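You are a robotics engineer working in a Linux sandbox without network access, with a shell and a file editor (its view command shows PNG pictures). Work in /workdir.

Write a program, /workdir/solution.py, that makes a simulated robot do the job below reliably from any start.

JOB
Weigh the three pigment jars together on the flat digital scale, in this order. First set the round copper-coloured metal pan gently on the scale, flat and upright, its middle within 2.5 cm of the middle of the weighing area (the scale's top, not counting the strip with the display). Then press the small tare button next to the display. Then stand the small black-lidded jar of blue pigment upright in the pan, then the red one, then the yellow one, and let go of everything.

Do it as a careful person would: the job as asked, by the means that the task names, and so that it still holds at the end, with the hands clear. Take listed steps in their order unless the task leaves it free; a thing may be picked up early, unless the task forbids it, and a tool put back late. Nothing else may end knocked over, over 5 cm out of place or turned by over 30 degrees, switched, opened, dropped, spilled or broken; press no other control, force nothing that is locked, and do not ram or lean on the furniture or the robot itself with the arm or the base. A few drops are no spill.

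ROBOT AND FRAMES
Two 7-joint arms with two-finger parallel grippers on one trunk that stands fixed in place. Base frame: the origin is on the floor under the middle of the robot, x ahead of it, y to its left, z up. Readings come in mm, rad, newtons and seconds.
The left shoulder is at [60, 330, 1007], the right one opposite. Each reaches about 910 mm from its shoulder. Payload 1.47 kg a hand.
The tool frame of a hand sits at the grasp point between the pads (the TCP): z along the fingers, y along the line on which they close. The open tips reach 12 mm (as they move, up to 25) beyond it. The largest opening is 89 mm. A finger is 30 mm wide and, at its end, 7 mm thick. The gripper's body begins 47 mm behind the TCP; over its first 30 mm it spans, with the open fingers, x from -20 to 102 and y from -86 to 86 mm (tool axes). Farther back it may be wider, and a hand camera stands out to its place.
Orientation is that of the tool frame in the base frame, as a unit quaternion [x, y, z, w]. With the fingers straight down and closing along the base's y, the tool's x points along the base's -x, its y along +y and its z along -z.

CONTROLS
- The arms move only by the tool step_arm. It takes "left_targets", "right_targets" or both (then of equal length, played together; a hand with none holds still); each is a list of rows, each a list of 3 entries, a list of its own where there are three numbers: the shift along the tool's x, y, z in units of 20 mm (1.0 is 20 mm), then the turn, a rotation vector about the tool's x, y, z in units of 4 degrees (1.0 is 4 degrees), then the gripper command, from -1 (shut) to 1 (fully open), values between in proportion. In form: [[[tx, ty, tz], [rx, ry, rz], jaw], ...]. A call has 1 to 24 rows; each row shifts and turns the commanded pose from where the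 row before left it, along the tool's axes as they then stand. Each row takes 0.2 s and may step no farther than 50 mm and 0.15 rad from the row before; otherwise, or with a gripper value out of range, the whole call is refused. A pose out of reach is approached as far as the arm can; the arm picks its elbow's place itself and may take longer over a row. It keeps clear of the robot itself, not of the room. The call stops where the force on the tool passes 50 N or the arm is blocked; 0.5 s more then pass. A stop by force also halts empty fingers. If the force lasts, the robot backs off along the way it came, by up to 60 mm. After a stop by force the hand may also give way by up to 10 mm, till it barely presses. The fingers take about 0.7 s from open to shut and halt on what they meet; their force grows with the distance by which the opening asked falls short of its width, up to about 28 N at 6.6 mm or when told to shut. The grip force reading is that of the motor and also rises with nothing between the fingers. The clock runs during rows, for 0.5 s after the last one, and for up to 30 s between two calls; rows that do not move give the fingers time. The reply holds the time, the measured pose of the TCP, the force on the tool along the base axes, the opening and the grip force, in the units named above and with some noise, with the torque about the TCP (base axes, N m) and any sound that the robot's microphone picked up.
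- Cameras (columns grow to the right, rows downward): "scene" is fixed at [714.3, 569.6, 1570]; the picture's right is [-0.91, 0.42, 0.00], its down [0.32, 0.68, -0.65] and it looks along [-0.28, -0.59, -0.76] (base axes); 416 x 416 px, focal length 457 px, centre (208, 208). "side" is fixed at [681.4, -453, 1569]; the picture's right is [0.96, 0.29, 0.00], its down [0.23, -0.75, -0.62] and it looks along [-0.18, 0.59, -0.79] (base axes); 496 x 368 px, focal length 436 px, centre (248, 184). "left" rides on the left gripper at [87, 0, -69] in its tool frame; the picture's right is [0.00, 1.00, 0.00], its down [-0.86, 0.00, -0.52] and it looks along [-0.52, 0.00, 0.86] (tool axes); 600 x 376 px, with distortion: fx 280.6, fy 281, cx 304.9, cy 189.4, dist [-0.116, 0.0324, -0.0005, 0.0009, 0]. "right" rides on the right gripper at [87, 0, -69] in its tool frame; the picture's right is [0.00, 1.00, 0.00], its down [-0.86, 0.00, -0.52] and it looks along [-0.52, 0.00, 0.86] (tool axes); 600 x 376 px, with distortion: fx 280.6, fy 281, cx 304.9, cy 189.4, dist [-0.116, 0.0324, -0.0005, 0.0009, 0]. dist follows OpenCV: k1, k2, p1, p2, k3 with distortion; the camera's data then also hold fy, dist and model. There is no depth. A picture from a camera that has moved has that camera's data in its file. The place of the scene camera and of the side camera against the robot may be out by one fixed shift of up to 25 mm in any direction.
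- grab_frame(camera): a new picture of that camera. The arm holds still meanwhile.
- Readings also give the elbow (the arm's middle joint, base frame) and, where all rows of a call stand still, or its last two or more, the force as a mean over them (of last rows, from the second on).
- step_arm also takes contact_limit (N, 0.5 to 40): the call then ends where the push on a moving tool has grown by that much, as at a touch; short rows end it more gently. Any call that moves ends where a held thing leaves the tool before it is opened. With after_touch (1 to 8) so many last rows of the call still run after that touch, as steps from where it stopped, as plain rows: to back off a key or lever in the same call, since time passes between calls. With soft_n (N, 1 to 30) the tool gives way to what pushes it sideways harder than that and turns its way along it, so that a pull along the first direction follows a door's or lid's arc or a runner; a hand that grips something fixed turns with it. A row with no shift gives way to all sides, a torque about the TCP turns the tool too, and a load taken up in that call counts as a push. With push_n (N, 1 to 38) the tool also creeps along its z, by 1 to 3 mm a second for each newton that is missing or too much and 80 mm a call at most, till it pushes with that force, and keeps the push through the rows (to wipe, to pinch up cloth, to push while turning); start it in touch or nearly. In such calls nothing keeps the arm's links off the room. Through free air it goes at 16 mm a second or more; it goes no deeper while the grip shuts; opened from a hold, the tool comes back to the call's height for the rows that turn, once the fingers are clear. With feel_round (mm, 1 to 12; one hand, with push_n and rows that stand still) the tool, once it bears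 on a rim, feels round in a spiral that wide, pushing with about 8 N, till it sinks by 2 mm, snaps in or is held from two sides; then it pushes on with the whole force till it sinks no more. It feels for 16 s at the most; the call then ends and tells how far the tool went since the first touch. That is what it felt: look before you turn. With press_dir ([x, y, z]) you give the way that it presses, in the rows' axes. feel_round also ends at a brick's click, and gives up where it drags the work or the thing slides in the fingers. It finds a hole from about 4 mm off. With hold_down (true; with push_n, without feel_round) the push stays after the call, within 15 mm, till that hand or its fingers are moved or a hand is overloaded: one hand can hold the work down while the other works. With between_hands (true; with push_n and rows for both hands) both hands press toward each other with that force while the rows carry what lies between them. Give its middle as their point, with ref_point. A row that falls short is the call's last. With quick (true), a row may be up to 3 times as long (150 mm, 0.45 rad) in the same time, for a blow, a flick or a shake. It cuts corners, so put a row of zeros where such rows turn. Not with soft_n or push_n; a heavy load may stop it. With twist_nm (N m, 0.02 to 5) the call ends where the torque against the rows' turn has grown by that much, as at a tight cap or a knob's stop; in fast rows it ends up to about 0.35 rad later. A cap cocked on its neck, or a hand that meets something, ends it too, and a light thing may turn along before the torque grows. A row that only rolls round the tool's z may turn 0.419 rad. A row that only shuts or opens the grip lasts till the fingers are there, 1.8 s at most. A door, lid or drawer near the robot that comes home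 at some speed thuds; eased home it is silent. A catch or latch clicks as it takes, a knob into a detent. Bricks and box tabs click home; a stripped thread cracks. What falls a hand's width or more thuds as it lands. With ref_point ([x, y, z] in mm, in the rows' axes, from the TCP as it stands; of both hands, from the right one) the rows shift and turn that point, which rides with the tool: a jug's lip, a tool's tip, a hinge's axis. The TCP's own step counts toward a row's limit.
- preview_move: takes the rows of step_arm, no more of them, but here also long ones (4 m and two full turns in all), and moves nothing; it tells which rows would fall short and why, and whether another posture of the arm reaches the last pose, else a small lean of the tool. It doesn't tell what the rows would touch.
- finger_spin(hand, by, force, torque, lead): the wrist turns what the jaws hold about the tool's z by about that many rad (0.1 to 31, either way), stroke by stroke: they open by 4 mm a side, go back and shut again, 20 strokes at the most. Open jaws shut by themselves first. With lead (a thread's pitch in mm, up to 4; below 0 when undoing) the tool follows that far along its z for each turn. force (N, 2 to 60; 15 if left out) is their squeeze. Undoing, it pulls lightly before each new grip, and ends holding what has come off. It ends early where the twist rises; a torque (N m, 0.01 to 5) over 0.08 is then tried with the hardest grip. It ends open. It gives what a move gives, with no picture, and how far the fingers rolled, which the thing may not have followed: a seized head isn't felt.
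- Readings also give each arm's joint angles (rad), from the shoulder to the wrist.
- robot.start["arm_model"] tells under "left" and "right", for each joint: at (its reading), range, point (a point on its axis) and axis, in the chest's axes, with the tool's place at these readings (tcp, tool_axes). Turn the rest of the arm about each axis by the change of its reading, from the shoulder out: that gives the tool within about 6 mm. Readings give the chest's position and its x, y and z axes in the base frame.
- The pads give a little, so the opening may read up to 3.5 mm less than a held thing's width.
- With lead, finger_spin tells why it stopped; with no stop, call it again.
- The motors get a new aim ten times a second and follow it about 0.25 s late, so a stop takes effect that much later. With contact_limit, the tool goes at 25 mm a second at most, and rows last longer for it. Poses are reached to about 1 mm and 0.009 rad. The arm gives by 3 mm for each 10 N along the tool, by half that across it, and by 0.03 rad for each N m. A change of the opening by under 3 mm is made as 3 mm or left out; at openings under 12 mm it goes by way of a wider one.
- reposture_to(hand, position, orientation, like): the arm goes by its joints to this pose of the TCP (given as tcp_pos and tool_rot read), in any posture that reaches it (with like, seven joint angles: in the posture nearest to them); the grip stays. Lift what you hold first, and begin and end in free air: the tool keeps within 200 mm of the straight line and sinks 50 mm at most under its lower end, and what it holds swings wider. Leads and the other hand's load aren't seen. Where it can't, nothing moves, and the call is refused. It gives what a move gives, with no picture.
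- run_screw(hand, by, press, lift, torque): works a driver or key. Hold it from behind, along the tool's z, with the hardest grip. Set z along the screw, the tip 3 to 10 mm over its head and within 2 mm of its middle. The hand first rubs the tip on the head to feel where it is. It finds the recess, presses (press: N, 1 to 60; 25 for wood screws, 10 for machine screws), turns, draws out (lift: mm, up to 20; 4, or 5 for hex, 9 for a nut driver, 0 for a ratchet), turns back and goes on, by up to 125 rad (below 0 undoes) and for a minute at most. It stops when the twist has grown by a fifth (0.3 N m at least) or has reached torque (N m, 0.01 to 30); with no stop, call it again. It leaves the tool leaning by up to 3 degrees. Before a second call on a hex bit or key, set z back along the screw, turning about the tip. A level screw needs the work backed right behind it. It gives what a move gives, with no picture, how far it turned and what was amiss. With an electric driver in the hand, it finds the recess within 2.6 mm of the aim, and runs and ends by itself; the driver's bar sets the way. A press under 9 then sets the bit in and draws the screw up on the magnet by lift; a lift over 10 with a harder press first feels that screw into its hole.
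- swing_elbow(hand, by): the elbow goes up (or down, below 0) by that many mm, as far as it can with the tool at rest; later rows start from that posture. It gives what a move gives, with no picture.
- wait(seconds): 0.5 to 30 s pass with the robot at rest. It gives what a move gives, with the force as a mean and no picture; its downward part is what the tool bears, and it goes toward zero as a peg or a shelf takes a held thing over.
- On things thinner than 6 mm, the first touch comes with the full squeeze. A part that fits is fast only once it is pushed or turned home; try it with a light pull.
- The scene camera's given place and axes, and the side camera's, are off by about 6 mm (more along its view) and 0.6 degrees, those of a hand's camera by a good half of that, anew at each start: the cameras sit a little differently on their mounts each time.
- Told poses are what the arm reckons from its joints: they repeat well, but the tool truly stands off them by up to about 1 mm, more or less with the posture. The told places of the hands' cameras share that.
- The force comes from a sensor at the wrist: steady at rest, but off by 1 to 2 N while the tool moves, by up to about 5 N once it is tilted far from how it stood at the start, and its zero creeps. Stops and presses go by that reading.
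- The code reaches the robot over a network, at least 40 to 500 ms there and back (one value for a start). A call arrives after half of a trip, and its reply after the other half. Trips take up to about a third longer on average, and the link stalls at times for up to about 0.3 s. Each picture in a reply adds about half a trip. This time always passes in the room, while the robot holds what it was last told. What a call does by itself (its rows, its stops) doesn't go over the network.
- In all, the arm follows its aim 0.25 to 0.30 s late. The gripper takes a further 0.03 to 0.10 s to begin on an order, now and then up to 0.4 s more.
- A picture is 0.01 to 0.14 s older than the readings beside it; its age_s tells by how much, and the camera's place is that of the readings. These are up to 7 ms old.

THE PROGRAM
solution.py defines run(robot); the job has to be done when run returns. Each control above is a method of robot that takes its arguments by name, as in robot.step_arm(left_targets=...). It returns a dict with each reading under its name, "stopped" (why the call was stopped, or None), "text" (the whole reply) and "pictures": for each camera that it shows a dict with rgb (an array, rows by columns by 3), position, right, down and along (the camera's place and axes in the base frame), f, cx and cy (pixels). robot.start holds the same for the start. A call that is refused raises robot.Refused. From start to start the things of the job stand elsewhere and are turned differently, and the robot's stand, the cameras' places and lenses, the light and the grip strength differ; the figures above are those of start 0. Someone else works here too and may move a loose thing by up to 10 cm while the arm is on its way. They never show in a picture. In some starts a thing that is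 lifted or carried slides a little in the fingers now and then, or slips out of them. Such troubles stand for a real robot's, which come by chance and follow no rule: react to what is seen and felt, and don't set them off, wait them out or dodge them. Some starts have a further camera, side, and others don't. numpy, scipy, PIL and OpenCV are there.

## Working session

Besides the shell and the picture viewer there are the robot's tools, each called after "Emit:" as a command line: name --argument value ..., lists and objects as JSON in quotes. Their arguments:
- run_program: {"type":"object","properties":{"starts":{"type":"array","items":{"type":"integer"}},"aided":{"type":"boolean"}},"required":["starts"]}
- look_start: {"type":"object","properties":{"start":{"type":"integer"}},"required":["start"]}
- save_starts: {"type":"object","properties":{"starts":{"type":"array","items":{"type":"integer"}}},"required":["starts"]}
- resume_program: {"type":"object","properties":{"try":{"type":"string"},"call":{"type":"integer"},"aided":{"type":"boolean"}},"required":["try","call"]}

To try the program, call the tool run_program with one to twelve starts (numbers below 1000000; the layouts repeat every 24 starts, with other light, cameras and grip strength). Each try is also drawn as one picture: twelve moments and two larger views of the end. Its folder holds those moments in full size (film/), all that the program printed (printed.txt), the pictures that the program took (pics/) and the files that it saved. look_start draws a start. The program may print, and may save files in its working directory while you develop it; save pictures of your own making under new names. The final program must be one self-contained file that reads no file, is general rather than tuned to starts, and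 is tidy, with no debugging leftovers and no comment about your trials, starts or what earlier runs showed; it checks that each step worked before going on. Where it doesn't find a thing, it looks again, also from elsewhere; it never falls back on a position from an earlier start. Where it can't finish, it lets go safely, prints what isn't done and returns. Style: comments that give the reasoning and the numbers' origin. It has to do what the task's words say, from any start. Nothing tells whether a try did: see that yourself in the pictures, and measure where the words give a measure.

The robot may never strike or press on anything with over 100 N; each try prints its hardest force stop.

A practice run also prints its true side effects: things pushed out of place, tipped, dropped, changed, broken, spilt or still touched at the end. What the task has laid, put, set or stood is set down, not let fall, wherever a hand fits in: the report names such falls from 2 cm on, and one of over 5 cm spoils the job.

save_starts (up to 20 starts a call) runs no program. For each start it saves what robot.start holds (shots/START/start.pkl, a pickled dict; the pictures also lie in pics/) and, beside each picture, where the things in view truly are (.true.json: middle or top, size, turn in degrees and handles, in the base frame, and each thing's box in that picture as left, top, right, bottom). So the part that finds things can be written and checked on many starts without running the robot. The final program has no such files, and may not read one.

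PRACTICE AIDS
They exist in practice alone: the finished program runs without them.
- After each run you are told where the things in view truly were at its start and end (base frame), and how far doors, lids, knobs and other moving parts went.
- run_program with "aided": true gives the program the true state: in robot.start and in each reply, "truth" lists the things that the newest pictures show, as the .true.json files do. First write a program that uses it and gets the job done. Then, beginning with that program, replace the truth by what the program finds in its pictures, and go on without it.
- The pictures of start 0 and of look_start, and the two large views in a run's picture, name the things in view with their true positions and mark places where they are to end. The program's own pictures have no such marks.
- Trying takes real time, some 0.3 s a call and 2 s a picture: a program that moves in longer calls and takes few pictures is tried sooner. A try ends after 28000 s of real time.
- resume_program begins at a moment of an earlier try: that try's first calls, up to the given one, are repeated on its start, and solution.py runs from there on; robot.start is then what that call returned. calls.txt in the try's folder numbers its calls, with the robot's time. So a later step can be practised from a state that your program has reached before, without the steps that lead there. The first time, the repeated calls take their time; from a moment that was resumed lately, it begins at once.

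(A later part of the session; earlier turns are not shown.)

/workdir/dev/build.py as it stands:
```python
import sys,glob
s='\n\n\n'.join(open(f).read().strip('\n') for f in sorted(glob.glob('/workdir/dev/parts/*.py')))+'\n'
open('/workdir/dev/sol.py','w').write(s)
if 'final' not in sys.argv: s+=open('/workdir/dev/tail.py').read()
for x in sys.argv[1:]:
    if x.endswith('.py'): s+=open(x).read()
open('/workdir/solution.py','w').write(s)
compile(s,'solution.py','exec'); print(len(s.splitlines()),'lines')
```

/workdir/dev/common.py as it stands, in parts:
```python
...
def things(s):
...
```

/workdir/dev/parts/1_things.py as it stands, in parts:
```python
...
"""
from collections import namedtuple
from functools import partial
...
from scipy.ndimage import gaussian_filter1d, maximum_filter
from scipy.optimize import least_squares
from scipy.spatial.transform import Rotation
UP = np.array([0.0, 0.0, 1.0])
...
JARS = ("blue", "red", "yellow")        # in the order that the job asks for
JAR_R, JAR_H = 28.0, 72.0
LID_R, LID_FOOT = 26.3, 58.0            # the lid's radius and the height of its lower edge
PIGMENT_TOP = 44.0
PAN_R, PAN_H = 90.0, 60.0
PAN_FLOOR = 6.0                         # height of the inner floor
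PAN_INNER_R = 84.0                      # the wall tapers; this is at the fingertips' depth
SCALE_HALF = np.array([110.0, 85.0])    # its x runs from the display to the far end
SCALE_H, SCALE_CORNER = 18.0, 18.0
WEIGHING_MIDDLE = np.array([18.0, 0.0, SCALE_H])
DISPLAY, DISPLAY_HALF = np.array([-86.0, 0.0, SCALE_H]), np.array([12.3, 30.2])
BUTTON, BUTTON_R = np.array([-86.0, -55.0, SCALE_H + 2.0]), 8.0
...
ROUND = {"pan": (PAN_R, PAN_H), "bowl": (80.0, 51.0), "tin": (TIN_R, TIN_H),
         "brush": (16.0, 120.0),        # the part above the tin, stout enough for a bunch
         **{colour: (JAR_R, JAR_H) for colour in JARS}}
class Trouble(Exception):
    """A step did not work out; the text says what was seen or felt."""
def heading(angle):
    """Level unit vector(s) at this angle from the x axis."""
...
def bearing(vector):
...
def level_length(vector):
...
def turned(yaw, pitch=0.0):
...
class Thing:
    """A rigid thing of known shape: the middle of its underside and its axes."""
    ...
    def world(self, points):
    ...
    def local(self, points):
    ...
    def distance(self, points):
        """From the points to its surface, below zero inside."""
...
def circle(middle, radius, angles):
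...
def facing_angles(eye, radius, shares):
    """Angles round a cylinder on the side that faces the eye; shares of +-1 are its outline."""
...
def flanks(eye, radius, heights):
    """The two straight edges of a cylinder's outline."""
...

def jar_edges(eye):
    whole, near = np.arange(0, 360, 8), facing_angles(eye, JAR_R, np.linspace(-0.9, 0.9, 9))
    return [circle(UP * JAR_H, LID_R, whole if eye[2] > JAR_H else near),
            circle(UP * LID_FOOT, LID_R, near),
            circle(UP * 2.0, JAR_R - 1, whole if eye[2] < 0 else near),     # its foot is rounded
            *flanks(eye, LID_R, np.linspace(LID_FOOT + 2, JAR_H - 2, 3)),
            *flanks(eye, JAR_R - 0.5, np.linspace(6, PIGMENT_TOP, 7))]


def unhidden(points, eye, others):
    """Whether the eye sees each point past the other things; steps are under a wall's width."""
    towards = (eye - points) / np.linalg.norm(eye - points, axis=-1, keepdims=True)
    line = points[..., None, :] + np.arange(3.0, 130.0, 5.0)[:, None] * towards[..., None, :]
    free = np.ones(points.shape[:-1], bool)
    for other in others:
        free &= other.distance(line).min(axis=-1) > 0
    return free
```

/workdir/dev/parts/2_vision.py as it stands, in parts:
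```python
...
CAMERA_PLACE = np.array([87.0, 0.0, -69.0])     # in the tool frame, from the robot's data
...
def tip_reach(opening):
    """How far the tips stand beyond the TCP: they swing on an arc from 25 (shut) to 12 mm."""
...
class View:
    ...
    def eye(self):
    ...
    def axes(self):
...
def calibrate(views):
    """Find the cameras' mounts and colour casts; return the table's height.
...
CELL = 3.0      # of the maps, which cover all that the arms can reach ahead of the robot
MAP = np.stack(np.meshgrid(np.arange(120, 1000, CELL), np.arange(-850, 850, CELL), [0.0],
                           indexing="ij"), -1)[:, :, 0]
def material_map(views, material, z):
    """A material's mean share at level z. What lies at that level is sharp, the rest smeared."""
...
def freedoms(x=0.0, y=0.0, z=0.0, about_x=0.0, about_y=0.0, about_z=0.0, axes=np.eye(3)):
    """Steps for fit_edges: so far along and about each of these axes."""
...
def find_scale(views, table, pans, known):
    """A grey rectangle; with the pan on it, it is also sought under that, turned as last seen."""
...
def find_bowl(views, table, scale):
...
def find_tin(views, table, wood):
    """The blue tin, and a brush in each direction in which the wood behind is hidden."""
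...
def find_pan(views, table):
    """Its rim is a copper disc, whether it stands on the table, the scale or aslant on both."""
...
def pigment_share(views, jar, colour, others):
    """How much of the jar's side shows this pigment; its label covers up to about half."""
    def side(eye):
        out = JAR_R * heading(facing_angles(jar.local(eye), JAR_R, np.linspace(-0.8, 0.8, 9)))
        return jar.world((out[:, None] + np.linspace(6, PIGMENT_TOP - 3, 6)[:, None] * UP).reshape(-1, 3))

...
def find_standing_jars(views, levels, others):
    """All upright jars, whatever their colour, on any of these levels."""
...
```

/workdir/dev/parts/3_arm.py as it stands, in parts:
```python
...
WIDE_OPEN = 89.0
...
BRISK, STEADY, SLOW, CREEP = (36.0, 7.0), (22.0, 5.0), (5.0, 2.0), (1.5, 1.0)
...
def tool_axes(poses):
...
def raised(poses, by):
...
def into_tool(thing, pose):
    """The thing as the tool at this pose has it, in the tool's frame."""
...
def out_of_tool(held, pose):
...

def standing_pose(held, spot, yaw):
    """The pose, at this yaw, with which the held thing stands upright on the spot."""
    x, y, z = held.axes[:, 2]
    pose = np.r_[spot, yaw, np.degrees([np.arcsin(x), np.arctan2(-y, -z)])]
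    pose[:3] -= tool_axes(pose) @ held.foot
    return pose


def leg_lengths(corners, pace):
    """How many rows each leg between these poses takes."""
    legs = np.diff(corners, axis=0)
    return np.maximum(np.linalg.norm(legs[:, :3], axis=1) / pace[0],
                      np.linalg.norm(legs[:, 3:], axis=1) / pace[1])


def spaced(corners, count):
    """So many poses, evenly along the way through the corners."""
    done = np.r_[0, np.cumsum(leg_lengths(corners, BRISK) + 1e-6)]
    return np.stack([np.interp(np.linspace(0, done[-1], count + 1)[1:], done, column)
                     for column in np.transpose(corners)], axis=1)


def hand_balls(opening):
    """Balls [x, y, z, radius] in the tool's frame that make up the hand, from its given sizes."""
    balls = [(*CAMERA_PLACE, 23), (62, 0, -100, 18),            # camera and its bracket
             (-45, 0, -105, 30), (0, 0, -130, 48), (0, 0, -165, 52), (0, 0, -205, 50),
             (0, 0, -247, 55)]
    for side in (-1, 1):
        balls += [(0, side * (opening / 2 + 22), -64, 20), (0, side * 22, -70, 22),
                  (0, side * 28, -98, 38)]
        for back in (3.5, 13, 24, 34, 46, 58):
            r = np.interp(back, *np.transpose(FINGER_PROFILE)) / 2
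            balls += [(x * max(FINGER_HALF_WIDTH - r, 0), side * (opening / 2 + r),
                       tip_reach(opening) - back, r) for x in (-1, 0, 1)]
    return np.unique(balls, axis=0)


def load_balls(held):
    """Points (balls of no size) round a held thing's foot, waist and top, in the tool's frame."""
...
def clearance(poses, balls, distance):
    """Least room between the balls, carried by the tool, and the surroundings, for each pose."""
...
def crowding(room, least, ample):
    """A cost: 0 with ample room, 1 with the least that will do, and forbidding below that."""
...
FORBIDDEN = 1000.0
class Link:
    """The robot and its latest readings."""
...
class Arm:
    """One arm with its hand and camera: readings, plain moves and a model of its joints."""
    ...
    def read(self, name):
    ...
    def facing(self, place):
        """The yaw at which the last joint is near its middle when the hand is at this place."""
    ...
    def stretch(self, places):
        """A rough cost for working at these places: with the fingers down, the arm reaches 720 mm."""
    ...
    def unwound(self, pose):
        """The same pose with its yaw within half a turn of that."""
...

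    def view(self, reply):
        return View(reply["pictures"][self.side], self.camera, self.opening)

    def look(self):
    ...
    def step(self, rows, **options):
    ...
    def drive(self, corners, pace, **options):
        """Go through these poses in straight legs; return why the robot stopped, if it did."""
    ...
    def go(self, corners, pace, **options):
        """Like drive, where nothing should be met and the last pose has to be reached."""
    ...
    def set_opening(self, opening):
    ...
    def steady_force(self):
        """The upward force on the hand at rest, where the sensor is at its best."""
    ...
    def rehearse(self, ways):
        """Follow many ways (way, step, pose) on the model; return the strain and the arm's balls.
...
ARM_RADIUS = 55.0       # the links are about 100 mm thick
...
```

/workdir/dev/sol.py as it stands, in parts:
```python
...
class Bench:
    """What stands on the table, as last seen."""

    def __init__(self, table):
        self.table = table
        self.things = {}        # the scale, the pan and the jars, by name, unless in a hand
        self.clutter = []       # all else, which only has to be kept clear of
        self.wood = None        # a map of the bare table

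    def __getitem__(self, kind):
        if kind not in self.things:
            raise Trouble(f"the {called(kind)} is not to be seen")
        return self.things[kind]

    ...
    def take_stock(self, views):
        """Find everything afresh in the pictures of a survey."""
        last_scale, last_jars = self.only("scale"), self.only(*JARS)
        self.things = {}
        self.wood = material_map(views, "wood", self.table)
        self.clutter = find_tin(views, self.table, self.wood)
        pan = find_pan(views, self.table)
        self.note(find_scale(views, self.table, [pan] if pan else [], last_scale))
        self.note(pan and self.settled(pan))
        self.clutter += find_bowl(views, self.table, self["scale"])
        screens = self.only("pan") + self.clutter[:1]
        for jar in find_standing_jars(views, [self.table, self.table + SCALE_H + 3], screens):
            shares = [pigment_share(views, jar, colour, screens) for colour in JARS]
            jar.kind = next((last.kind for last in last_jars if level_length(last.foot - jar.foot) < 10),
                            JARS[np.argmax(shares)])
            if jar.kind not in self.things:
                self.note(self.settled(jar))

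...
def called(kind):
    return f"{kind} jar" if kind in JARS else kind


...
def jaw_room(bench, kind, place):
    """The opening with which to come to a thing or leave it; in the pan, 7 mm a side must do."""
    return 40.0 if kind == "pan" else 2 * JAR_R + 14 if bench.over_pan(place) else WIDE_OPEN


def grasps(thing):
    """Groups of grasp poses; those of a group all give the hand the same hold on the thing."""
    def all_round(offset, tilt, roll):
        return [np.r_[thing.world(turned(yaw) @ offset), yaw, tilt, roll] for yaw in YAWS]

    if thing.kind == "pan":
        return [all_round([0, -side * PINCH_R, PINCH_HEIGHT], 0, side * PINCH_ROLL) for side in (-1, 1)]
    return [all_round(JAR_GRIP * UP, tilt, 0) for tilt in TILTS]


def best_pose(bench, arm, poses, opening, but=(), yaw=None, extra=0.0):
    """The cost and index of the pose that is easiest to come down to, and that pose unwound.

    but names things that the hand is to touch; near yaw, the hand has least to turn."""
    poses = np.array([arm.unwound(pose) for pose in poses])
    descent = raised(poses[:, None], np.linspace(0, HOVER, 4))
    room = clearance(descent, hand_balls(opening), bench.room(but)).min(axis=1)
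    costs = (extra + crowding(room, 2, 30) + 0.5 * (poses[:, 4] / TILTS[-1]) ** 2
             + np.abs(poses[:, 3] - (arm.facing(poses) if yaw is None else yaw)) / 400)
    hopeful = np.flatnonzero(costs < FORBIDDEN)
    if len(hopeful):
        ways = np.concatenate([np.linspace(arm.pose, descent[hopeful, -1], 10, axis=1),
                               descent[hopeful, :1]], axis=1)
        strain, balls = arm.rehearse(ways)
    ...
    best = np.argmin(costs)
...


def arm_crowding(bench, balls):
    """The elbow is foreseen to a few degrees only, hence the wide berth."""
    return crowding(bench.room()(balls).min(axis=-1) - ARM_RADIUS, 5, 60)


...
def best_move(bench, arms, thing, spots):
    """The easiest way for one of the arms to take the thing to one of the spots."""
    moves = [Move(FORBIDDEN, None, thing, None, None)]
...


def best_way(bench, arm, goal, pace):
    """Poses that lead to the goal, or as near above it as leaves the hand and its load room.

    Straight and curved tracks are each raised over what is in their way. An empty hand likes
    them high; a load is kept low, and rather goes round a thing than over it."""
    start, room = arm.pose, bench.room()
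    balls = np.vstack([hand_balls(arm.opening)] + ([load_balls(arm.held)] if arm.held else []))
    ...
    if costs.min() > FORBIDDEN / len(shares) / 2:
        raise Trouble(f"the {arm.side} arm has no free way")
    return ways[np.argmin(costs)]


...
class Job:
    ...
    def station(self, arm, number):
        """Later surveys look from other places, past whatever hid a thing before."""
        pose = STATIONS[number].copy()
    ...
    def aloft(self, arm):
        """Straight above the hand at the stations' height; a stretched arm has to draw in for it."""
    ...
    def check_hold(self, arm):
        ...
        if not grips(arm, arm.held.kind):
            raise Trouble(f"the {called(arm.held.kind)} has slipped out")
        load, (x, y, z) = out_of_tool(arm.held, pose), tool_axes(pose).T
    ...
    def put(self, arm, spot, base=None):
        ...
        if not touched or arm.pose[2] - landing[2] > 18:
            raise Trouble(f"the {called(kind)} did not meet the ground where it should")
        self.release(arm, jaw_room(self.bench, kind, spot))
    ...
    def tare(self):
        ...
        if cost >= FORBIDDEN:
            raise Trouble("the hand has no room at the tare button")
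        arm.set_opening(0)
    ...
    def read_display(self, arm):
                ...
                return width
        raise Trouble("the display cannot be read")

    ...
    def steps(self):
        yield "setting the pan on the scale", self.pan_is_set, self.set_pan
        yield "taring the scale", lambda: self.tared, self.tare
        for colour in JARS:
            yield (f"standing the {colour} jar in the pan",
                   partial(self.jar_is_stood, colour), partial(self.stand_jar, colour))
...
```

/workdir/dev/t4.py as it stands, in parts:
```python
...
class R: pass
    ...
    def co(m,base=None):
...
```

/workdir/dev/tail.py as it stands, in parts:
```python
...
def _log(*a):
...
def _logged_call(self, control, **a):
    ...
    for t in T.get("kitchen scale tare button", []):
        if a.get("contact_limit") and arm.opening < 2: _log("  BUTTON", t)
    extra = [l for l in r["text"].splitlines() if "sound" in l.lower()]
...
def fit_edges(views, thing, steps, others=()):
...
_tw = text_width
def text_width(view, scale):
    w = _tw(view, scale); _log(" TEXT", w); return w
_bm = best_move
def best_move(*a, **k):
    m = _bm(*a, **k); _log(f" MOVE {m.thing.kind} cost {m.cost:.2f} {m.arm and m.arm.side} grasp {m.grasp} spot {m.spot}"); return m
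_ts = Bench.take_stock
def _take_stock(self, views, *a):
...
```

View /workdir/dev/a.png

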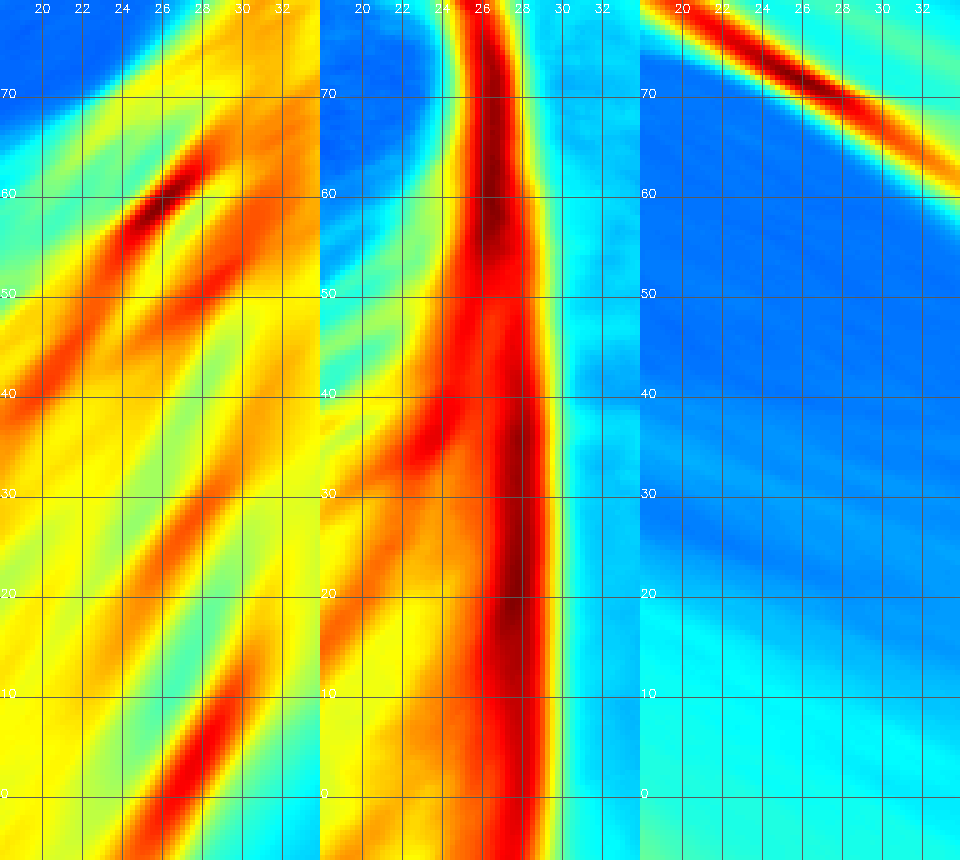

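```bash
cd /workdir/dev; python3 - <<'E'
p='parts/1_things.py'; s=open(p).read()
s=s.replace("LID_R, LID_FOOT = 26.3, 58.0 ","LID_R, LID_FOOT = 26.4, 60.0 ").replace("PIGMENT_TOP = 44.0","SHOULDER, PIGMENT_TOP = 50.0, 28.0      # heights of the glass's full width and of the powder")
a=s.index("def jar_edges"); b=s.index("def unhidden")
s=s[:a]+'''def jar_edges(eye):
    """The lid's top and the glass's foot are rounded off, so they show 0.7 mm smaller."""
    whole, near = np.arange(0, 360, 8), facing_angles(eye, JAR_R, np.linspace(-0.9, 0.9, 9))
    return [circle(UP * (JAR_H - 0.5), LID_R - 0.7, whole if eye[2] > JAR_H else near),
            circle(UP * LID_FOOT, LID_R, near),
            circle(UP * 2.5, JAR_R - 0.7, whole if eye[2] < 0 else near),
            *flanks(eye, LID_R, np.linspace(LID_FOOT + 1, JAR_H - 2, 3)),
            *flanks(eye, JAR_R, np.linspace(6, SHOULDER - 4, 7))]


'''+s[b:]
s=s.replace("from scipy.optimize import least_squares","from scipy.optimize import least_squares, linear_sum_assignment")
s=s.replace("from collections import namedtuple","from collections import Counter, namedtuple")
open(p,'w').write(s)
p='parts/2_vision.py'; s=open(p).read()
s=s.replace("np.linspace(6, PIGMENT_TOP - 3, 6)","np.linspace(5, PIGMENT_TOP - 1, 6)")
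s=s.replace("def text_width(",'''def find_fallen_jar(views, colour, levels, others):
    return None


def text_width(''')
open(p,'w').write(s)
p='parts/3_arm.py'; s=open(p).read()
a=s.index("def standing_pose"); b=s.index("def leg_lengths")
s=s[:a]+'''def landing_pose(held, spot, yaw, lying):
    """The pose, at this yaw, with which the held thing stands upright on the spot, or lies there."""
    up, foot = held.axes[:, 2], held.foot
    if lying:
        up = np.cross(up, [0, np.copysign(1, -up[0]), 0])
        foot = held.middle - JAR_R * up
    pose = np.r_[spot, yaw, np.degrees([np.arctan2(up[0], -up[2]), 0])]
    if held.kind == "pan":      # its wall, and with it the fingers, are not upright
        pose[4:] = np.degrees([np.arcsin(up[0]), np.arctan2(-up[1], -up[2])])
    pose[:3] -= tool_axes(pose) @ foot
    return pose


'''+s[b:]
a=s.index("def spaced"); b=s.index("def hand_balls")
s=s[:a]+s[b:]
open(p,'w').write(s)
E
cat > parts/4_plan.py <<'E'
# ---------------------------------------------------------------------------------------
# The table as a whole, and plans for moving over it
# ---------------------------------------------------------------------------------------
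FLAT = 6.0      # the lean that a fit may show of a thing that stands flat


def called(kind):
    return f"{kind} jar" if kind in JARS else kind


class Bench:
    """What stands on the table, as last seen."""

    def __init__(self, table):
        self.table = table
        self.things = {}        # the scale, the pan and the jars, by name, unless in a hand
        self.clutter = []       # all else, which only has to be kept clear of
        self.wood = None        # a map of the bare table

    def __getitem__(self, kind):
        if kind not in self.things:
            raise Trouble(f"the {called(kind)} is not to be seen")
        return self.things[kind]

    def note(self, thing):
        if thing is not None:
            self.things[thing.kind] = thing

    def only(self, *kinds):
        return [thing for kind, thing in self.things.items() if kind in kinds]

    def all_but(self, *kinds):
        return self.clutter + [thing for kind, thing in self.things.items() if kind not in kinds]

    def apart(self, points, but=()):
        """How far the points are from the nearest thing."""
        return np.min([thing.distance(points) for thing in self.all_but(*but)], axis=0)

    def room(self, points, but=()):
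        """How far the points are from the nearest thing or the table."""
        return np.minimum(self.apart(points, but), points[..., 2] - self.table)

    def over_pan(self, place):
        return any(level_length(place - pan.foot) < PAN_INNER_R for pan in self.only("pan"))

    def jars_in_pan(self):
        return [jar for jar in self.only(*JARS) if self.over_pan(jar.middle)]

    def ground(self, place):
        """The height of what is under a place: the pan's floor, the scale or the table."""
        if self.over_pan(place):
            return self["pan"].foot[2] + PAN_FLOOR
        return self.table + SCALE_H * any(np.all(np.abs(scale.local(place)[:2]) < SCALE_HALF)
                                          for scale in self.only("scale"))

    def settled(self, thing):
        """What is seen to stand or lie about flat on the ground does so exactly."""
        ground, middle = self.ground(thing.middle), thing.middle
        if thing.lean < FLAT and abs(thing.foot[2] - ground) < 6:
            return Thing(thing.kind, [*middle[:2], ground])
        if abs(thing.lean - 90) < FLAT and abs(middle[2] - JAR_R - ground) < 6:
            return lying_jar(thing.kind, [*middle[:2], ground], bearing(thing.axes[:, 2]))
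        return thing

    def take_stock(self, views):
        """Find everything afresh in the pictures of a survey."""
        last_scale, last_jars = self.only("scale"), self.only(*JARS)
        self.things = {}
        self.wood = material_map(views, "wood", self.table)
        self.clutter = find_tin(views, self.table, self.wood)
        pan = find_pan(views, self.table)
        self.note(find_scale(views, self.table, [pan] if pan else [], last_scale))
        self.note(pan and self.settled(pan))
        self.clutter += find_bowl(views, self.table, self["scale"])
        screens = [self["pan"]] + self.clutter[:1]
        levels = [self.table, self.table + SCALE_H + PAN_FLOOR / 2]     # or scale and pan's floor
        jars = find_standing_jars(views, levels, screens)
        # The pan can hide a jar's pigment, so it also counts where each colour stood before.
        scores = np.reshape([[pigment_share(views, jar, colour, screens)
                              + 0.2 * any(last.kind == colour and level_length(last.foot - jar.foot) < 15
                                          for last in last_jars)
                              for colour in JARS] for jar in jars], (-1, len(JARS)))
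        for jar, colour in zip(*linear_sum_assignment(scores, maximize=True)):
            if scores[jar, colour] > 0.04 or len(jars) == len(JARS):
                self.note(self.settled(Thing(JARS[colour], jars[jar].foot)))
        for colour in JARS:
            if colour not in self.things:
                jar = find_fallen_jar(views, colour, levels, screens + self.only(*JARS))
                self.note(jar and self.settled(jar))

    def free_spots(self, thing, arm):
        """Bare places on the table near a thing, with room for it and a hand, in the arm's reach."""
        radius, places = ROUND[thing.kind][0], MAP + self.table * UP
        # Paint spots are blurred away; what is left is the table's edge and things of any kind.
        bare = CELL * cv2.distanceTransform(np.uint8(cv2.blur(self.wood, (13, 13)) > 0.45), cv2.DIST_L2, 5)
        costs = (crowding(bare - radius, 20, 80) + crowding(self.apart(places, [thing.kind]) - radius, 25, 90)
                 + arm.stretch(places) + level_length(places - thing.foot) / 600)
        spots = []
        while len(spots) < 4 and costs.min() < FORBIDDEN:
            spots.append(places[np.unravel_index(np.argmin(costs), costs.shape)])
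            costs[level_length(places - spots[-1]) < 60] = FORBIDDEN
        return spots


def lying_jar(colour, spot, yaw):
    """A jar on its side with its middle over the spot and its lid toward yaw."""
    return Thing(colour, np.asarray(spot) + JAR_R * UP - JAR_H / 2 * heading(yaw), turned(yaw, 90))


HOVER = 65.0        # above a grasp: the open fingertips are then clear of the thing's top
LIFT = 22.0         # loads travel this low, so that one that slips out comes to no harm
SLIDE = 45.0        # how far a load can slide down the pads before it leaves them
JAR_GRIP = 50.0     # the pads then hold the glass, and the hand stays above the pan's rim
# The pan is too wide for the hand, so its wall is pinched, with the fingers along its taper
# and deep enough for the pads to bear its tipping moment (0.8 N m).
PINCH_R, PINCH_HEIGHT, PINCH_ROLL = 85.0, 42.0, 8.0
YAWS = np.arange(0.0, 360.0, 10.0)


def jaw_room(bench, kind, place):
    """The opening with which to come to a thing or leave it; in the pan, 7 mm a side must do."""
    return 40.0 if kind == "pan" else 2 * JAR_R + 14 if bench.over_pan(place) else WIDE_OPEN


def grasps(thing):
    """Groups of grasp poses; those of a group all give the hand the same hold on the thing."""
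    def all_round(offset, tilt, roll):
        return [np.r_[thing.world(turned(yaw) @ offset), yaw, tilt, roll] for yaw in YAWS]

    if thing.kind == "pan":
        return [all_round([0, -side * PINCH_R, PINCH_HEIGHT], 0, side * PINCH_ROLL) for side in (-1, 1)]
    if thing.lean < FLAT:
        return [all_round(JAR_GRIP * UP, tilt, 0) for tilt in (0, 10, 20, 30)]
    # A fallen jar is gripped across; 6 mm over its axis, so that the tips miss the ground.
    place, yaw = thing.world(42 * UP) + 6 * UP, bearing(thing.axes[:, 2])
    return [[np.r_[place, yaw + half, tilt, 0]] for half in (0, 180) for tilt in range(-30, 61, 10)]


def best_pose(bench, arm, poses, opening, but=(), yaw=None, extra=0.0):
    """The cost and index of the pose that is easiest to come down to, and that pose unwound.

    but names things that the hand is to touch; near yaw, the hand has least to turn."""
    poses = np.array([arm.unwound(pose) for pose in poses])
    descent = raised(poses[:, None], np.linspace(0, HOVER, 5))
    room = clearance(descent, hand_balls(opening), partial(bench.room, but=but)).min(axis=1)
    costs = (extra + crowding(room, 2, 30) + np.abs(poses[:, 4]) / 60
             + np.abs(poses[:, 3] - (arm.facing(poses) if yaw is None else yaw)) / 400)
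    hopeful = np.flatnonzero(costs < FORBIDDEN)
    if len(hopeful):
        ways = np.concatenate([np.linspace(arm.pose, raised(poses[hopeful], HOVER + LIFT), 10, axis=1),
                               poses[hopeful, None]], axis=1)
        strain, links = arm.rehearse(ways)
        costs[hopeful] += strain[:, -2:].max(axis=1) + arm_crowding(bench, links[:, -1])
    best = np.argmin(costs)
    return costs[best], best, poses[best]


def arm_crowding(bench, links):
    """The elbow is foreseen to a few degrees only, hence the wide berth."""
    return crowding(bench.room(links).min(axis=-1) - ARM_RADIUS, 5, 60)


def best_landing(bench, arm, held, spots, lying, yaw=None):
    """The cost, the spot and the pose for setting a held thing on one of the spots; early ones are preferred."""
    poses = [landing_pose(held, spot, turn, lying) for spot in spots for turn in YAWS]
    cost, best, pose = best_pose(bench, arm, poses, jaw_room(bench, held.kind, spots[0]), [held.kind],
                                 yaw, np.repeat(0.15 * np.arange(len(spots)), len(YAWS)))
    return cost, spots[best // len(YAWS)], pose


Move = namedtuple("Move", "cost arm thing grasp spot lying")
NO_MOVE = Move(FORBIDDEN, None, None, None, None, None)


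def cheapest(moves):
    return min([NO_MOVE, *moves], key=lambda move: move.cost)


def best_move(bench, arms, thing, spots, lying=False):
    """The easiest way for one of the arms to take the thing to one of the spots."""
    moves = []
    for arm, group in product(arms if spots else [], grasps(thing)):
        cost, spot, landing = best_landing(bench, arm, into_tool(thing, group[0]), spots, lying)
        if cost < FORBIDDEN:
            more, _, grasp = best_pose(bench, arm, group, jaw_room(bench, thing.kind, thing.middle),
                                       [thing.kind], landing[3])
            moves.append(Move(cost + more, arm, thing, grasp, spot, lying))
    return cheapest(moves)


def next_move(bench, arms, thing, spots):
    """The move to one of the spots, or else to a stop on the table from which that is easy.

    So one arm brings nearer what the other cannot reach, and a fallen jar is stood up. If
    the hand has no room to tilt for that, as in the pan, the jar is first laid in the open."""
    direct = best_move(bench, arms, thing, spots)
    if direct.cost < 2.5:
        return direct
    stops = bench.free_spots(thing, nearest(arms, spots[0]))
    moves = [direct]
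    for stop in stops:
        there = best_move(bench, arms, thing, [stop])
        if there.cost < FORBIDDEN:
            onward = best_move(bench, arms, Thing(thing.kind, stop), spots)
            moves.append(there._replace(cost=there.cost + onward.cost + 0.5))
    if cheapest(moves) is NO_MOVE and thing.lean > 45:
        return best_move(bench, arms, thing, stops, lying=True)
    return cheapest(moves)


def nearest(arms, place):
    return min(arms, key=lambda arm: level_length(place - arm.shoulder))


def best_way(bench, arm, goal, pace):
    """Poses that lead to the goal, or as near above it as leaves the hand and its load room.

    Straight and curved tracks are each raised over what is in their way. An empty hand likes
    them high. A load is kept low, yet it must pass everything even if it slides down the
    pads meanwhile; for that reason too it never comes down here, but only by touch."""
    start, hand = arm.pose, hand_balls(arm.opening)
    shares = np.linspace(0, 1, int(leg_lengths([start, goal], pace)[0]) + 3)
    bow = np.sin(np.pi * shares)
    aside = np.r_[np.cross(UP, goal[:3] - start[:3]), 0, 0, 0]
    lifts = np.r_[0:160:8, 160:320:30]
    ways = []
    for bulge in (0.0, -0.15, 0.15, -0.35, 0.35):
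        track = start + np.outer(shares, goal - start) + np.outer(bulge * bow, aside)
        tiers = raised(track[:, None], lifts[:-1])
        blocked = clearance(tiers, hand, bench.room) < 14
        if arm.held:
            load = load_balls(arm.held)
            blocked |= clearance(tiers, load, lambda points: points[..., 2] - bench.table) < 14
            blocked |= clearance(raised(tiers, 10 - SLIDE), load, bench.apart) < 14
        needed = maximum_filter((blocked * lifts[1:]).max(axis=1), 3)
        ways += [raised(track, np.maximum(needed, arch * bow)) for arch in (0, 70, 160)]
    ways = np.array(ways)
    if arm.held:
        ways[..., 2] = np.maximum.accumulate(ways[..., 2], axis=1)
    strain, links = arm.rehearse(ways)
    costs = (strain + arm_crowding(bench, links))[:, 1:].sum(axis=1)
    if costs.min() >= FORBIDDEN:
        raise Trouble(f"the {arm.side} arm has no free way")
    costs = costs / len(shares) + np.linalg.norm(np.diff(ways[..., :3], axis=1), axis=2).sum(axis=1) / 1000
    if arm.held:
        costs += (ways[..., 2].mean(axis=1) + ways[:, -1, 2]) / 100
    else:
        costs += crowding(clearance(ways, hand, bench.room), 0, 120).mean(axis=1)
    return ways[np.argmin(costs)]


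JAR_RING = 41.0     # three jars this far from the pan's middle leave 15 mm between them


def jar_spots(middle, taken, first):
    """Spots round the pan's middle for the jars still to come, as far apart as can be.

    In an empty pan the first lies at that bearing. There are none if the jars do not fit."""
    ring = middle + JAR_RING * heading(first + np.arange(0, 360, 5))
    if not taken:
        return list(ring[::len(ring) // len(JARS)])

    def least_gap(spots):
        return min(level_length(a - b) - 2 * JAR_R for i, a in enumerate(spots) for b in (*taken, *spots[:i]))

    spots = max(combinations(ring, len(JARS) - len(taken)), key=least_gap)
    return list(spots) if least_gap(spots) > 3 else []
E
cat > parts/5_job.py <<'E'
# ---------------------------------------------------------------------------------------
# The job
# ---------------------------------------------------------------------------------------
# Poses of the left hand (mirrored for the right) from which its camera covers the table.
# They are above shoulder height, clear of all that stands there, and differ in yaw, tilt
# and height as the calibration needs. The last is where an idle hand waits.
STATIONS = np.array([[600, 150, 1090, 0, 0, 0], [680, 170, 1120, 0, 30, 0], [400, 200, 1150, 0, 30, 0],
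                     [480, 230, 1140, 80, 20, 0], [430, 470, 1150, 70, 10, 0]], float)
LEAVING = (10.0, 2.0)   # a pace at which the fingers rise straight
TRIES = 14              # for each step; the survey after a mishap counts as one

Step = namedtuple("Step", "name is_done do")


def grips(arm, kind):
    """Whether the opening is that of a jar's glass or lid, or of the pan's wall (5 mm, more if pried)."""
    return 2 < arm.opening < 20 if kind == "pan" else abs(arm.opening - 2 * LID_R) < 7


def check_grip(arm):
    if not grips(arm, arm.held.kind):
        raise Trouble(f"the {called(arm.held.kind)} has slipped out")


class Job:
    def __init__(self, robot):
        link = Link(robot)
        self.arms = [Arm(link, side) for side in ("left", "right")]
        self.views = [arm.view(robot.start) for arm in self.arms]
        self.bench = None
        self.surveys = 0
        self.fresh = False      # whether the bench can be trusted to be as last seen
        self.origin = None      # the thing in the hand, as it was before it was taken
        self.set_down = set()   # what a hand has set down and not taken again
        self.tared = self.inspected = False

    # Getting about, and looking

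    def station(self, arm, number):
        """Later surveys look from other places, past whatever hid a thing before."""
        pose = STATIONS[number].copy()
        if self.surveys and number != -1:
            x, y, _ = heading(137.5 * self.surveys)     # the golden angle never repeats
            pose += [35 * x, 60 * y, 0, 20 * x, 0, 0]
        return pose * [1, arm.outward, 1, arm.outward, 1, 1]

    def travel(self, arm, goal):
        pace = STEADY if arm.held else BRISK
        arm.go(best_way(self.bench, arm, goal, pace), pace)

    def park(self, but=None):
        for arm in self.arms:
            rest = self.station(arm, -1)
            if arm is but or np.linalg.norm(arm.pose - rest) < 20:
                continue
            if self.fresh:
                self.travel(arm, rest)
            else:
                arm.go([arm.aloft(STATIONS[:, 2].min()), rest], BRISK)

    def survey(self):
        self.park()
        views, self.views = self.views, []
        for arm in self.arms:
            if arm.jaw < 1:
                arm.set_opening(WIDE_OPEN)
            for number in (*range(len(STATIONS) - 1), -1):
                arm.go([self.station(arm, number)], BRISK)
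                views.append(arm.look())
        self.surveys += 1
        self.bench = self.bench or Bench(calibrate(views))
        self.bench.take_stock(views)
        self.fresh = True

    def look_down(self, arm, place, side):
        """A picture of a place near the pan, from the robot's side and from the left or right."""
        pose = np.r_[0, 0, 0, 90 * side, 15, 0]
        pose[:3] = place + [-45, 70 * side, 260] - tool_axes(pose) @ CAMERA_PLACE
        self.travel(arm, pose)
        return arm.look()

    def confirm(self, view, kind, limit, load=None):
        """Find a thing in this picture, within limit of where it was; return its shift."""
        thing = self.bench[kind]
        others = self.bench.all_but(kind, "scale") + ([load] if load else [])
        steps = freedoms(4, 4, about_z=4 * (kind == "scale" or thing.lean >= FLAT))
        seen, support = fit_edges([view], thing, steps, others)
        # Over half of the edges show of a thing in place, a quarter or so by chance.
        if support < 0.45 or np.linalg.norm(seen.middle - thing.middle) > limit:
            raise Trouble(f"the {called(kind)} is not where it was expected")
        self.bench.note(seen)
        return seen.middle - thing.middle

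    # Taking things and setting them down

    def take(self, arm, kind, grasp):
        """Grip a thing and lift it. It may be moved meanwhile, so it is looked at twice on the way."""
        self.park(but=arm)
        arm.set_opening(jaw_room(self.bench, kind, self.bench[kind].middle))
        self.travel(arm, raised(grasp, HOVER))
        grasp = grasp + np.r_[self.confirm(arm.look(), kind, 10), 0, 0, 0]
        arm.go([raised(grasp, arm.pose[2] - grasp[2]), grasp], SLOW, contact_limit=8)
        self.confirm(arm.look(), kind, 7)
        unloaded = arm.steady_force()
        arm.set_opening(0)
        if not grips(arm, kind):
            raise Trouble(f"the fingers shut to {arm.opening:.0f} mm on the {called(kind)}")
        for jar in self.bench.jars_in_pan() if kind == "pan" else []:
            del self.bench.things[jar.kind]     # they ride along and have to be found again
        self.origin = self.bench.things.pop(kind)
        self.set_down.discard(kind)
        self.inspected = False
        arm.held = into_tool(self.origin, arm.pose)
        if kind in JARS:        # the fingers have centred it
            arm.held.foot[1] -= arm.held.middle[1]
        arm.go([raised(arm.pose, LIFT)], SLOW)
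        if unloaded - arm.steady_force() < 0.9:     # half a jar's weight
            raise Trouble(f"the {called(kind)} did not come up with the hand")
        check_grip(arm)

    def see_pan_in_hand(self, arm):
        """Its wall has facets, so it shifts in the pinch; it can also slide, swivel and sag there."""
        pose = arm.pose
        pan, (x, y, z) = out_of_tool(arm.held, pose), tool_axes(pose).T
        steps = ([np.r_[shift, 0, 0, 0] for shift in (4 * x, 2 * z)]
                 + [np.r_[np.cross(np.radians(turn), pan.middle - pose[:3]), turn] for turn in (x, y)])
        seen, support = fit_edges([arm.look()], pan, np.array(steps))
        if support > 0.7:
            arm.held = into_tool(seen, pose)

    def put(self, arm, spot, lying):
        """Carry the load over the spot, lower it by touch, let go and look at it."""
        kind = arm.held.kind
        cost, _, landing = best_landing(self.bench, arm, arm.held, [spot], lying, arm.pose[3])
        if cost >= FORBIDDEN:
            raise Trouble(f"the {called(kind)} cannot be set down as it is held")
        self.travel(arm, raised(landing, LIFT))
        check_grip(arm)
        if kind == "pan":
            self.see_pan_in_hand(arm)
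        elif self.bench.over_pan(spot):
            spot = spot + self.confirm(arm.look(), "pan", 8, out_of_tool(arm.held, arm.pose))
        landing = landing_pose(arm.held, spot, landing[3], lying)
        arm.go([raised(landing, arm.pose[2] - landing[2])], SLOW)
        # A touch higher up than a slide explains is on the pan's rim or another jar.
        if not self.lower(arm, landing) or arm.pose[2] - landing[2] > SLIDE + 3:
            raise Trouble(f"the {called(kind)} did not meet the ground where it should")
        yaw = bearing(out_of_tool(arm.held, arm.pose).axes[:, 2])
        self.bench.note(lying_jar(kind, spot, yaw) if lying else Thing(kind, spot))
        self.set_down.add(kind)
        arm.set_opening(jaw_room(self.bench, kind, spot))
        arm.held = None
        arm.go([raised(landing, HOVER)], LEAVING)
        self.confirm(arm.look(), kind, 20)

    def lower(self, arm, landing):
        """Down until the ground bears more than the load's weight; the last 10 mm very gently."""
        touch = 12.0 if arm.held.kind == "pan" else 4.0     # they weigh 8.8 and 1.9 N
        touched = (arm.drive([raised(landing, 10)], SLOW, contact_limit=touch)
                   or arm.drive([raised(landing, -22)], CREEP, contact_limit=touch))
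        check_grip(arm)
        return touched

    def advance(self, kind, spots):
        """Make the next move that brings a thing to one of the spots."""
        move = next_move(self.bench, self.arms, self.bench[kind], spots)
        if move is NO_MOVE:
            raise Trouble(f"no hand can take the {called(kind)} where it has to go")
        self.take(move.arm, kind, move.grasp)
        self.put(move.arm, move.spot, move.lying)

    def let_go(self):
        """After a mishap: what is still held goes back where it came from, and the hands open."""
        for arm in self.arms:
            if arm.held and grips(arm, arm.held.kind):
                self.put_back(arm)
            arm.held = None
            if arm.jaw == -1 and arm.opening > 1:
                arm.set_opening(min(max(arm.opening + 14, 40), WIDE_OPEN))

    def put_back(self, arm):
        spot = np.r_[self.origin.middle[:2], self.bench.ground(self.origin.middle)]
        try:
            if level_length(out_of_tool(arm.held, arm.pose).middle - spot) > 30:
                # Things may have moved, so pass above all of them: a jar in the pan is highest.
                arm.go([arm.aloft(self.bench.table + SCALE_H + PAN_FLOOR + JAR_H + JAR_GRIP + SLIDE)], STEADY)
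            self.put(arm, spot, self.origin.lean > 45)
        except Trouble as trouble:
            print(f"While putting it back: {trouble}.")
            if arm.held and grips(arm, arm.held.kind):      # then it is set down where it is
                arm.drive([np.r_[arm.pose[:2], self.bench.table + JAR_R, arm.pose[3:]]], SLOW, contact_limit=8)

    # The steps

    def pan_is_set(self):
        """The job allows 25 mm; with the pan still empty it is worth doing better."""
        if "pan" not in self.set_down or len(self.bench.only("pan", "scale")) < 2:
            return False
        off = self.bench["pan"].foot - self.bench["scale"].world(WEIGHING_MIDDLE)
        return self.bench["pan"].lean < FLAT and np.linalg.norm(off) < (22 if self.tared else 15)

    def set_pan(self):
        self.advance("pan", [self.bench["scale"].world(WEIGHING_MIDDLE)])

    def tare(self):
        arm = nearest(self.arms, self.bench["scale"].world(BUTTON))
        self.park(but=arm)
        if self.display_digits(arm) == 1:
            print("The display shows one digit already.")
        if not self.pan_is_set():
            return
        button = self.bench["scale"].world(BUTTON)
        # The shut tips are 30 mm wide; 5 mm off the button's middle they miss the weighing area.
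        aim = button + 5 * heading(bearing(button - self.bench["pan"].foot)) + tip_reach(0) * UP
        cost, _, press = best_pose(self.bench, arm, [np.r_[aim, yaw, 0, 0] for yaw in YAWS], 0, ["scale"])
        if cost >= FORBIDDEN:
            raise Trouble("the hand has no room at the tare button")
        arm.set_opening(0)
        self.travel(arm, raised(press, HOVER))
        arm.go([raised(press, 7)], SLOW, contact_limit=8)
        if not arm.drive([raised(press, -7)], CREEP, contact_limit=5):
            raise Trouble("the fingers did not meet the tare button")
        arm.step([[[0, 0, 0], [0, 0, 0], arm.jaw]] * 4, push_n=8)      # enough for its whole travel
        arm.go([raised(press, HOVER + 10)], LEAVING)
        if self.display_digits(arm) != 1:
            raise Trouble("the display did not go to 0 g")
        self.tared = True

    def display_digits(self, arm):
        """Look at the pan, the scale and its display, from the other side too if that glares."""
        arm.set_opening(WIDE_OPEN)
        for side in (-arm.outward, arm.outward):
            view = self.look_down(arm, self.bench["scale"].world(DISPLAY), side)
            self.confirm(view, "pan", 8)
            self.confirm(view, "scale", 8)
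            width = text_width(view, self.bench["scale"])
            if width:
                return round((width - 18) / 10.5)       # "0 g" is 28.5 mm wide, "900 g" 49 mm
        raise Trouble("the display cannot be read")

    def jar_is_stood(self, colour):
        return colour in self.set_down and any(jar.kind == colour and jar.lean < FLAT
                                               for jar in self.bench.jars_in_pan())

    def stand_jar(self, colour):
        middle = self.bench["pan"].foot + PAN_FLOOR * UP
        near, far = sorted(self.arms, key=lambda arm: level_length(middle - arm.shoulder))
        others = [jar for jar in self.bench.jars_in_pan() if jar.kind != colour]
        # Straight ahead of its arm a far spot can be reached by tilting, so one is put there.
        spots = jar_spots(middle, [jar.middle for jar in others], near.facing(middle))
        if not spots:       # a jar has been knocked into the middle: it is moved aside first
            inmost = min(others, key=lambda jar: level_length(jar.middle - middle))
            self.set_down.discard(inmost.kind)
            raise Trouble(f"the {called(inmost.kind)} leaves no room in the pan")
        # The spot that the farther arm reaches best is kept for a jar that needs it.
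        self.advance(colour, sorted(spots, key=lambda spot: -level_length(spot - far.shoulder)))

    def inspect(self):
        arm = nearest(self.arms, self.bench["pan"].foot)
        self.park(but=arm)
        arm.set_opening(WIDE_OPEN)
        view = self.look_down(arm, self.bench["pan"].world(PAN_H * UP), arm.outward * (-1) ** self.surveys)
        for kind in ("scale", "pan", *JARS):
            self.confirm(view, kind, 8)
        self.inspected = True

    def undone(self):
        steps = [Step("setting the pan on the scale", self.pan_is_set, self.set_pan),
                 Step("taring the scale", lambda: self.tared, self.tare),
                 *[Step(f"standing the {colour} jar in the pan", partial(self.jar_is_stood, colour),
                        partial(self.stand_jar, colour)) for colour in JARS],
                 Step("checking the result", lambda: self.inspected, self.inspect)]
        return [step for step in steps if not step.is_done()]

    def work(self):
        """Always do the first step that is not done; after any mishap, survey the table again."""
        tries = Counter()
        while (steps := self.undone()) and tries[steps[0].name] < TRIES:
            tries[steps[0].name] += 1
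            try:
                if self.fresh:
                    steps[0].do()
                else:
                    self.let_go()
                    self.survey()
            except Trouble as trouble:
                print(f"While {steps[0].name}: {trouble}.")
                self.fresh = False
        try:
            self.let_go()
            self.park()
        except Trouble as trouble:
            print(f"While clearing the hands: {trouble}.")


def run(robot):
    job = Job(robot)
    job.work()
    undone = [step.name for step in job.undone()]
    print(f"Not done: {'; '.join(undone)}." if undone else "All done.")
E
python3 - <<'E'
p='/workdir/dev/parts/3_arm.py'; s=open(p).read()
s=s.replace('''    def view(self, reply):''','''    def aloft(self, height):
        """The pose above the hand at this height or more; a stretched arm has to draw in for it."""
        pose = self.pose
        pose[2] = max(pose[2], height)
        poses = pose - np.outer(np.arange(0, 121, 15), np.r_[heading(self.facing(pose)), 0, 0, 0])
        strain, _ = self.rehearse(np.linspace(self.pose, poses, 5, axis=1))
        return poses[np.argmax(strain[:, -1] < FORBIDDEN)]

    def view(self, reply):''')
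open(p,'w').write(s)
p='/workdir/dev/tail.py'; s=open(p).read()
a=s.index('_bm = best_move'); b=s.index('_ts = Bench')
s=s[:a]+'''_bm = next_move
def next_move(*a, **k):
    m = _bm(*a, **k); _log(f" MOVE {a[2].kind} cost {m.cost:.2f} {m.arm and m.arm.side} grasp {m.grasp} spot {m.spot} {'lying' if m.lying else ''}"); return m
'''+s[b:]
s=s.replace('''if a.get("contact_limit") and arm.opening < 2: _log("  BUTTON", t)''','''if a.get("push_n"): _log("  BUTTON", t["now"], g("contact_force"))''')
open(p,'w').write(s)
p='/workdir/dev/t4.py'; s=open(p).read()
a=s.index('    def co(')
s=s[:a]+'''    def adv(kind,spots):
        m=next_move(B,J.arms,B[kind],spots)
        if m is NO_MOVE: print(' NONE',kind,end=''); raise Trouble
        l=best_landing(B,m.arm,into_tool(m.thing,m.grasp),[m.spot],m.lying,m.grasp[3])
        print(f' {kind[0]}{"" if m.spot[2]>790 else "(relay %s)"%m.spot[:2]} {m.arm.side[0].upper()} {m.cost:.1f} y{m.grasp[3]:.0f}>{l[2][3]:.0f} t{m.grasp[4]:.0f}',end=' |')
        B.note(Thing(kind,m.spot)); J.set_down.add(kind)
    J.advance=adv; print(s,end=''); J.tared=J.inspected=True
    try:
        for _ in range(9):
            if J.undone(): J.undone()[0].do()
    except Trouble: pass
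    print(round(time.time()-t))
'''
open(p,'w').write(s)
E
python3 build.py; python3 t4.py $(seq 0 23)
```

```text
1521 lines
0 p R 0.5 y0>-10 t0 | b L 1.9 y-60>-40 t20 | r R 1.4 y-10>20 t20 | y(relay [522. 104.]) L 2.7 y-110>-110 t0 | y R 1.2 y80>80 t10 |2
1 p R 0.5 y-10>10 t0 | b R 1.0 y90>10 t10 | r R 1.4 y60>70 t20 | y L 1.6 y-70>-50 t20 |1
2 p R 0.4 y10>10 t0 | b R 1.3 y60>20 t20 | r L 1.4 y-40>-40 t20 | y R 1.6 y140>80 t20 |1
3 p L 0.5 y-20>-0 t0 | b R 1.0 y90>90 t0 | r L 0.9 y-30>-30 t0 | y R 1.3 y10>30 t20 |1
4 p R 0.5 y40>10 t0 | b R 0.9 y80>10 t10 | r R 0.6 y70>70 t0 | y L 2.3 y-50>-50 t30 |1
5 p R 0.5 y30>-0 t0 | b R 1.9 y60>20 t30 | r L 3.5 y-40>-40 t30 | y(relay [558.  50.]) L 1.7 y-30>-30 t0 | y R 0.9 y70>70 t0 |5
6 p R 0.5 y40>10 t0 | b R 1.2 y-120>10 t10 | r L 1.8 y-60>-50 t20 | y R 1.7 y80>70 t10 |1
7 p R 0.5 y0>-0 t0 | b L 0.9 y-90>-90 t0 | r L 1.0 y30>30 t0 | y L 1.6 y120>-30 t10 |1
8 p R 0.5 y50>10 t0 | b L 1.3 y-60>-40 t10 | r L 2.5 y-100>-0 t30 | y(relay [516.  98.]) L 1.8 y-30>-30 t0 | y R 0.9 y80>80 t0 |3
9 p R 0.6 y70>10 t0 | b R 0.8 y80>80 t0 | r L 1.0 y-30>-30 t10 | y R 1.7 y70>30 t20 |1
10 p R 0.5 y-10>10 t0 | b R 1.8 y80>10 t20 | r(relay [465. -82.]) L 2.2 y0>80 t10 | r R 0.8 y70>70 t0 | y R 0.6 y-50>-50 t0 |3
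11 p R 0.5 y20>10 t0 | b R 0.8 y10>10 t0 | r L 2.3 y-70>-50 t20 | y R 2.4 y60>70 t30 |1
12 p R 0.6 y-0>-20 t0 | b R 1.4 y90>70 t10 | r L 2.8 y-80>-40 t30 | y R 1.6 y50>20 t20 |2
13 p R 0.5 y30>-0 t0 | b R 1.1 y100>90 t0 | r L 0.7 y-30>-30 t0 | y R 1.4 y20>30 t20 |1
14 p R 1.2 y60>-80 t0 | b R 1.7 y-90>-110 t0 | r L 2.4 y-80>-40 t20 | NONE yellow2
15 p R 0.5 y-20>10 t0 | b R 1.1 y80>10 t10 | r R 0.6 y70>70 t0 | y L 1.5 y-60>-50 t20 |1
16 p R 0.5 y20>-10 t0 | b R 1.4 y100>20 t20 | r R 1.0 y80>80 t10 | y L 0.9 y-40>-40 t10 |1
17 p R 0.4 y10>10 t0 | b L 1.6 y-60>-40 t20 | r R 1.1 y120>20 t10 | y(relay [567.  44.]) L 2.2 y-20>60 t10 | y R 0.7 y80>80 t0 |3
18 p L 0.5 y-30>-0 t0 | b R 1.9 y20>30 t20 | r L 0.6 y-30>-30 t0 | y L 1.7 y-90>-90 t20 |1
19 p R 0.5 y30>-10 t0 | b L 1.5 y-60>-40 t20 | r R 1.2 y100>80 t10 | y(relay [480.  53.]) L 3.0 y-50>50 t20 | y R 1.2 y-10>20 t20 |3
20 p R 0.5 y40>10 t0 | b R 0.7 y10>20 t10 | r R 0.8 y80>80 t0 | y L 0.8 y-40>-40 t10 |1
21 p R 0.4 y0>-0 t0 | b R 1.6 y60>20 t20 | r L 3.4 y-40>-40 t30 | y(relay [558.  53.]) L 2.2 y20>90 t10 | y R 0.9 y80>80 t0 |5
22 p R 0.4 y-10>-10 t0 | b R 1.4 y110>-0 t10 | r R 0.6 y80>60 t0 | y R 1.2 y-110>-60 t0 |1
23 p R 0.5 y-10>0 t0 | b R 0.6 y-20>10 t0 | r R 2.1 y30>70 t30 | y R 2.2 y70>-50 t30 |1
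```

```bash
cd /workdir/dev; cat > t7.py <<'E'
import sys; sys.argv=['',"14"]
exec(open('t4.py').read())
th=B['yellow']; mid=B['pan'].foot+6*UP; spots=jar_spots(mid,[j.middle for j in B.jars_in_pan()],0); print(spots)
for stop in B.free_spots(th,J.arms[1]):
    print(stop,best_move(B,J.arms,th,[stop]).cost,best_move(B,J.arms,Thing('yellow',stop),spots).cost)
for t in (0,10,20,30):
    held=into_tool(th,np.r_[th.foot+50*UP,0,t,0]); P=np.array([J.arms[1].unwound(landing_pose(held,spots[0],y,False)) for y in range(-10,60,10)])
    room=clearance(raised(P[:,None],np.linspace(0,65,5)),hand_balls(70),partial(B.room,but=['yellow'])).min(1)
    st,li=J.arms[1].rehearse(np.concatenate([np.linspace(J.arms[1].pose,raised(P,87),10,axis=1),P[:,None]],1))
    print(t,room,st[:,-2:].max(1),arm_crowding(B,li[:,-1]))
E
python3 t7.py
```

```text
14 p R 1.2 y60>-80 t0 | b R 1.7 y-90>-110 t0 | r L 2.4 y-80>-40 t20 | NONE yellow2
[array([ 751., -139.,  804.])]
[516. 101. 780.] 1.2140815855046825 1000.0
[552.  53. 780.] 0.482625511345251 1000.0
[468.  65. 780.] 1.9844382448335263 1000.0
[504.  17. 780.] 0.751872806276793 1000.0
0 [ 0.  6. 11. 11.  6.  1. -5.] [3002. 3002. 3002. 3002. 3002. 3002. 3002.] [0. 0. 0. 0. 0. 0. 0.]
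10 [-4.  3. 11. 11.  4. -4. -8.] [1001. 1001. 1001. 1001. 1001. 1001. 1002.] [0. 0. 0. 0. 0. 0. 0.]
20 [ -9.  -2.   6.   7.  -1.  -8. -10.] [1001. 1001. 1001. 1001. 1001.    1.    1.] [0. 0. 0. 0. 0. 0. 0.]
30 [-12.  -6.   0.   1.  -5. -12. -12.] [1001. 1001. 1001. 1001.    1.    1.    1.] [0. 0. 0. 0. 0. 0. 0.]
```

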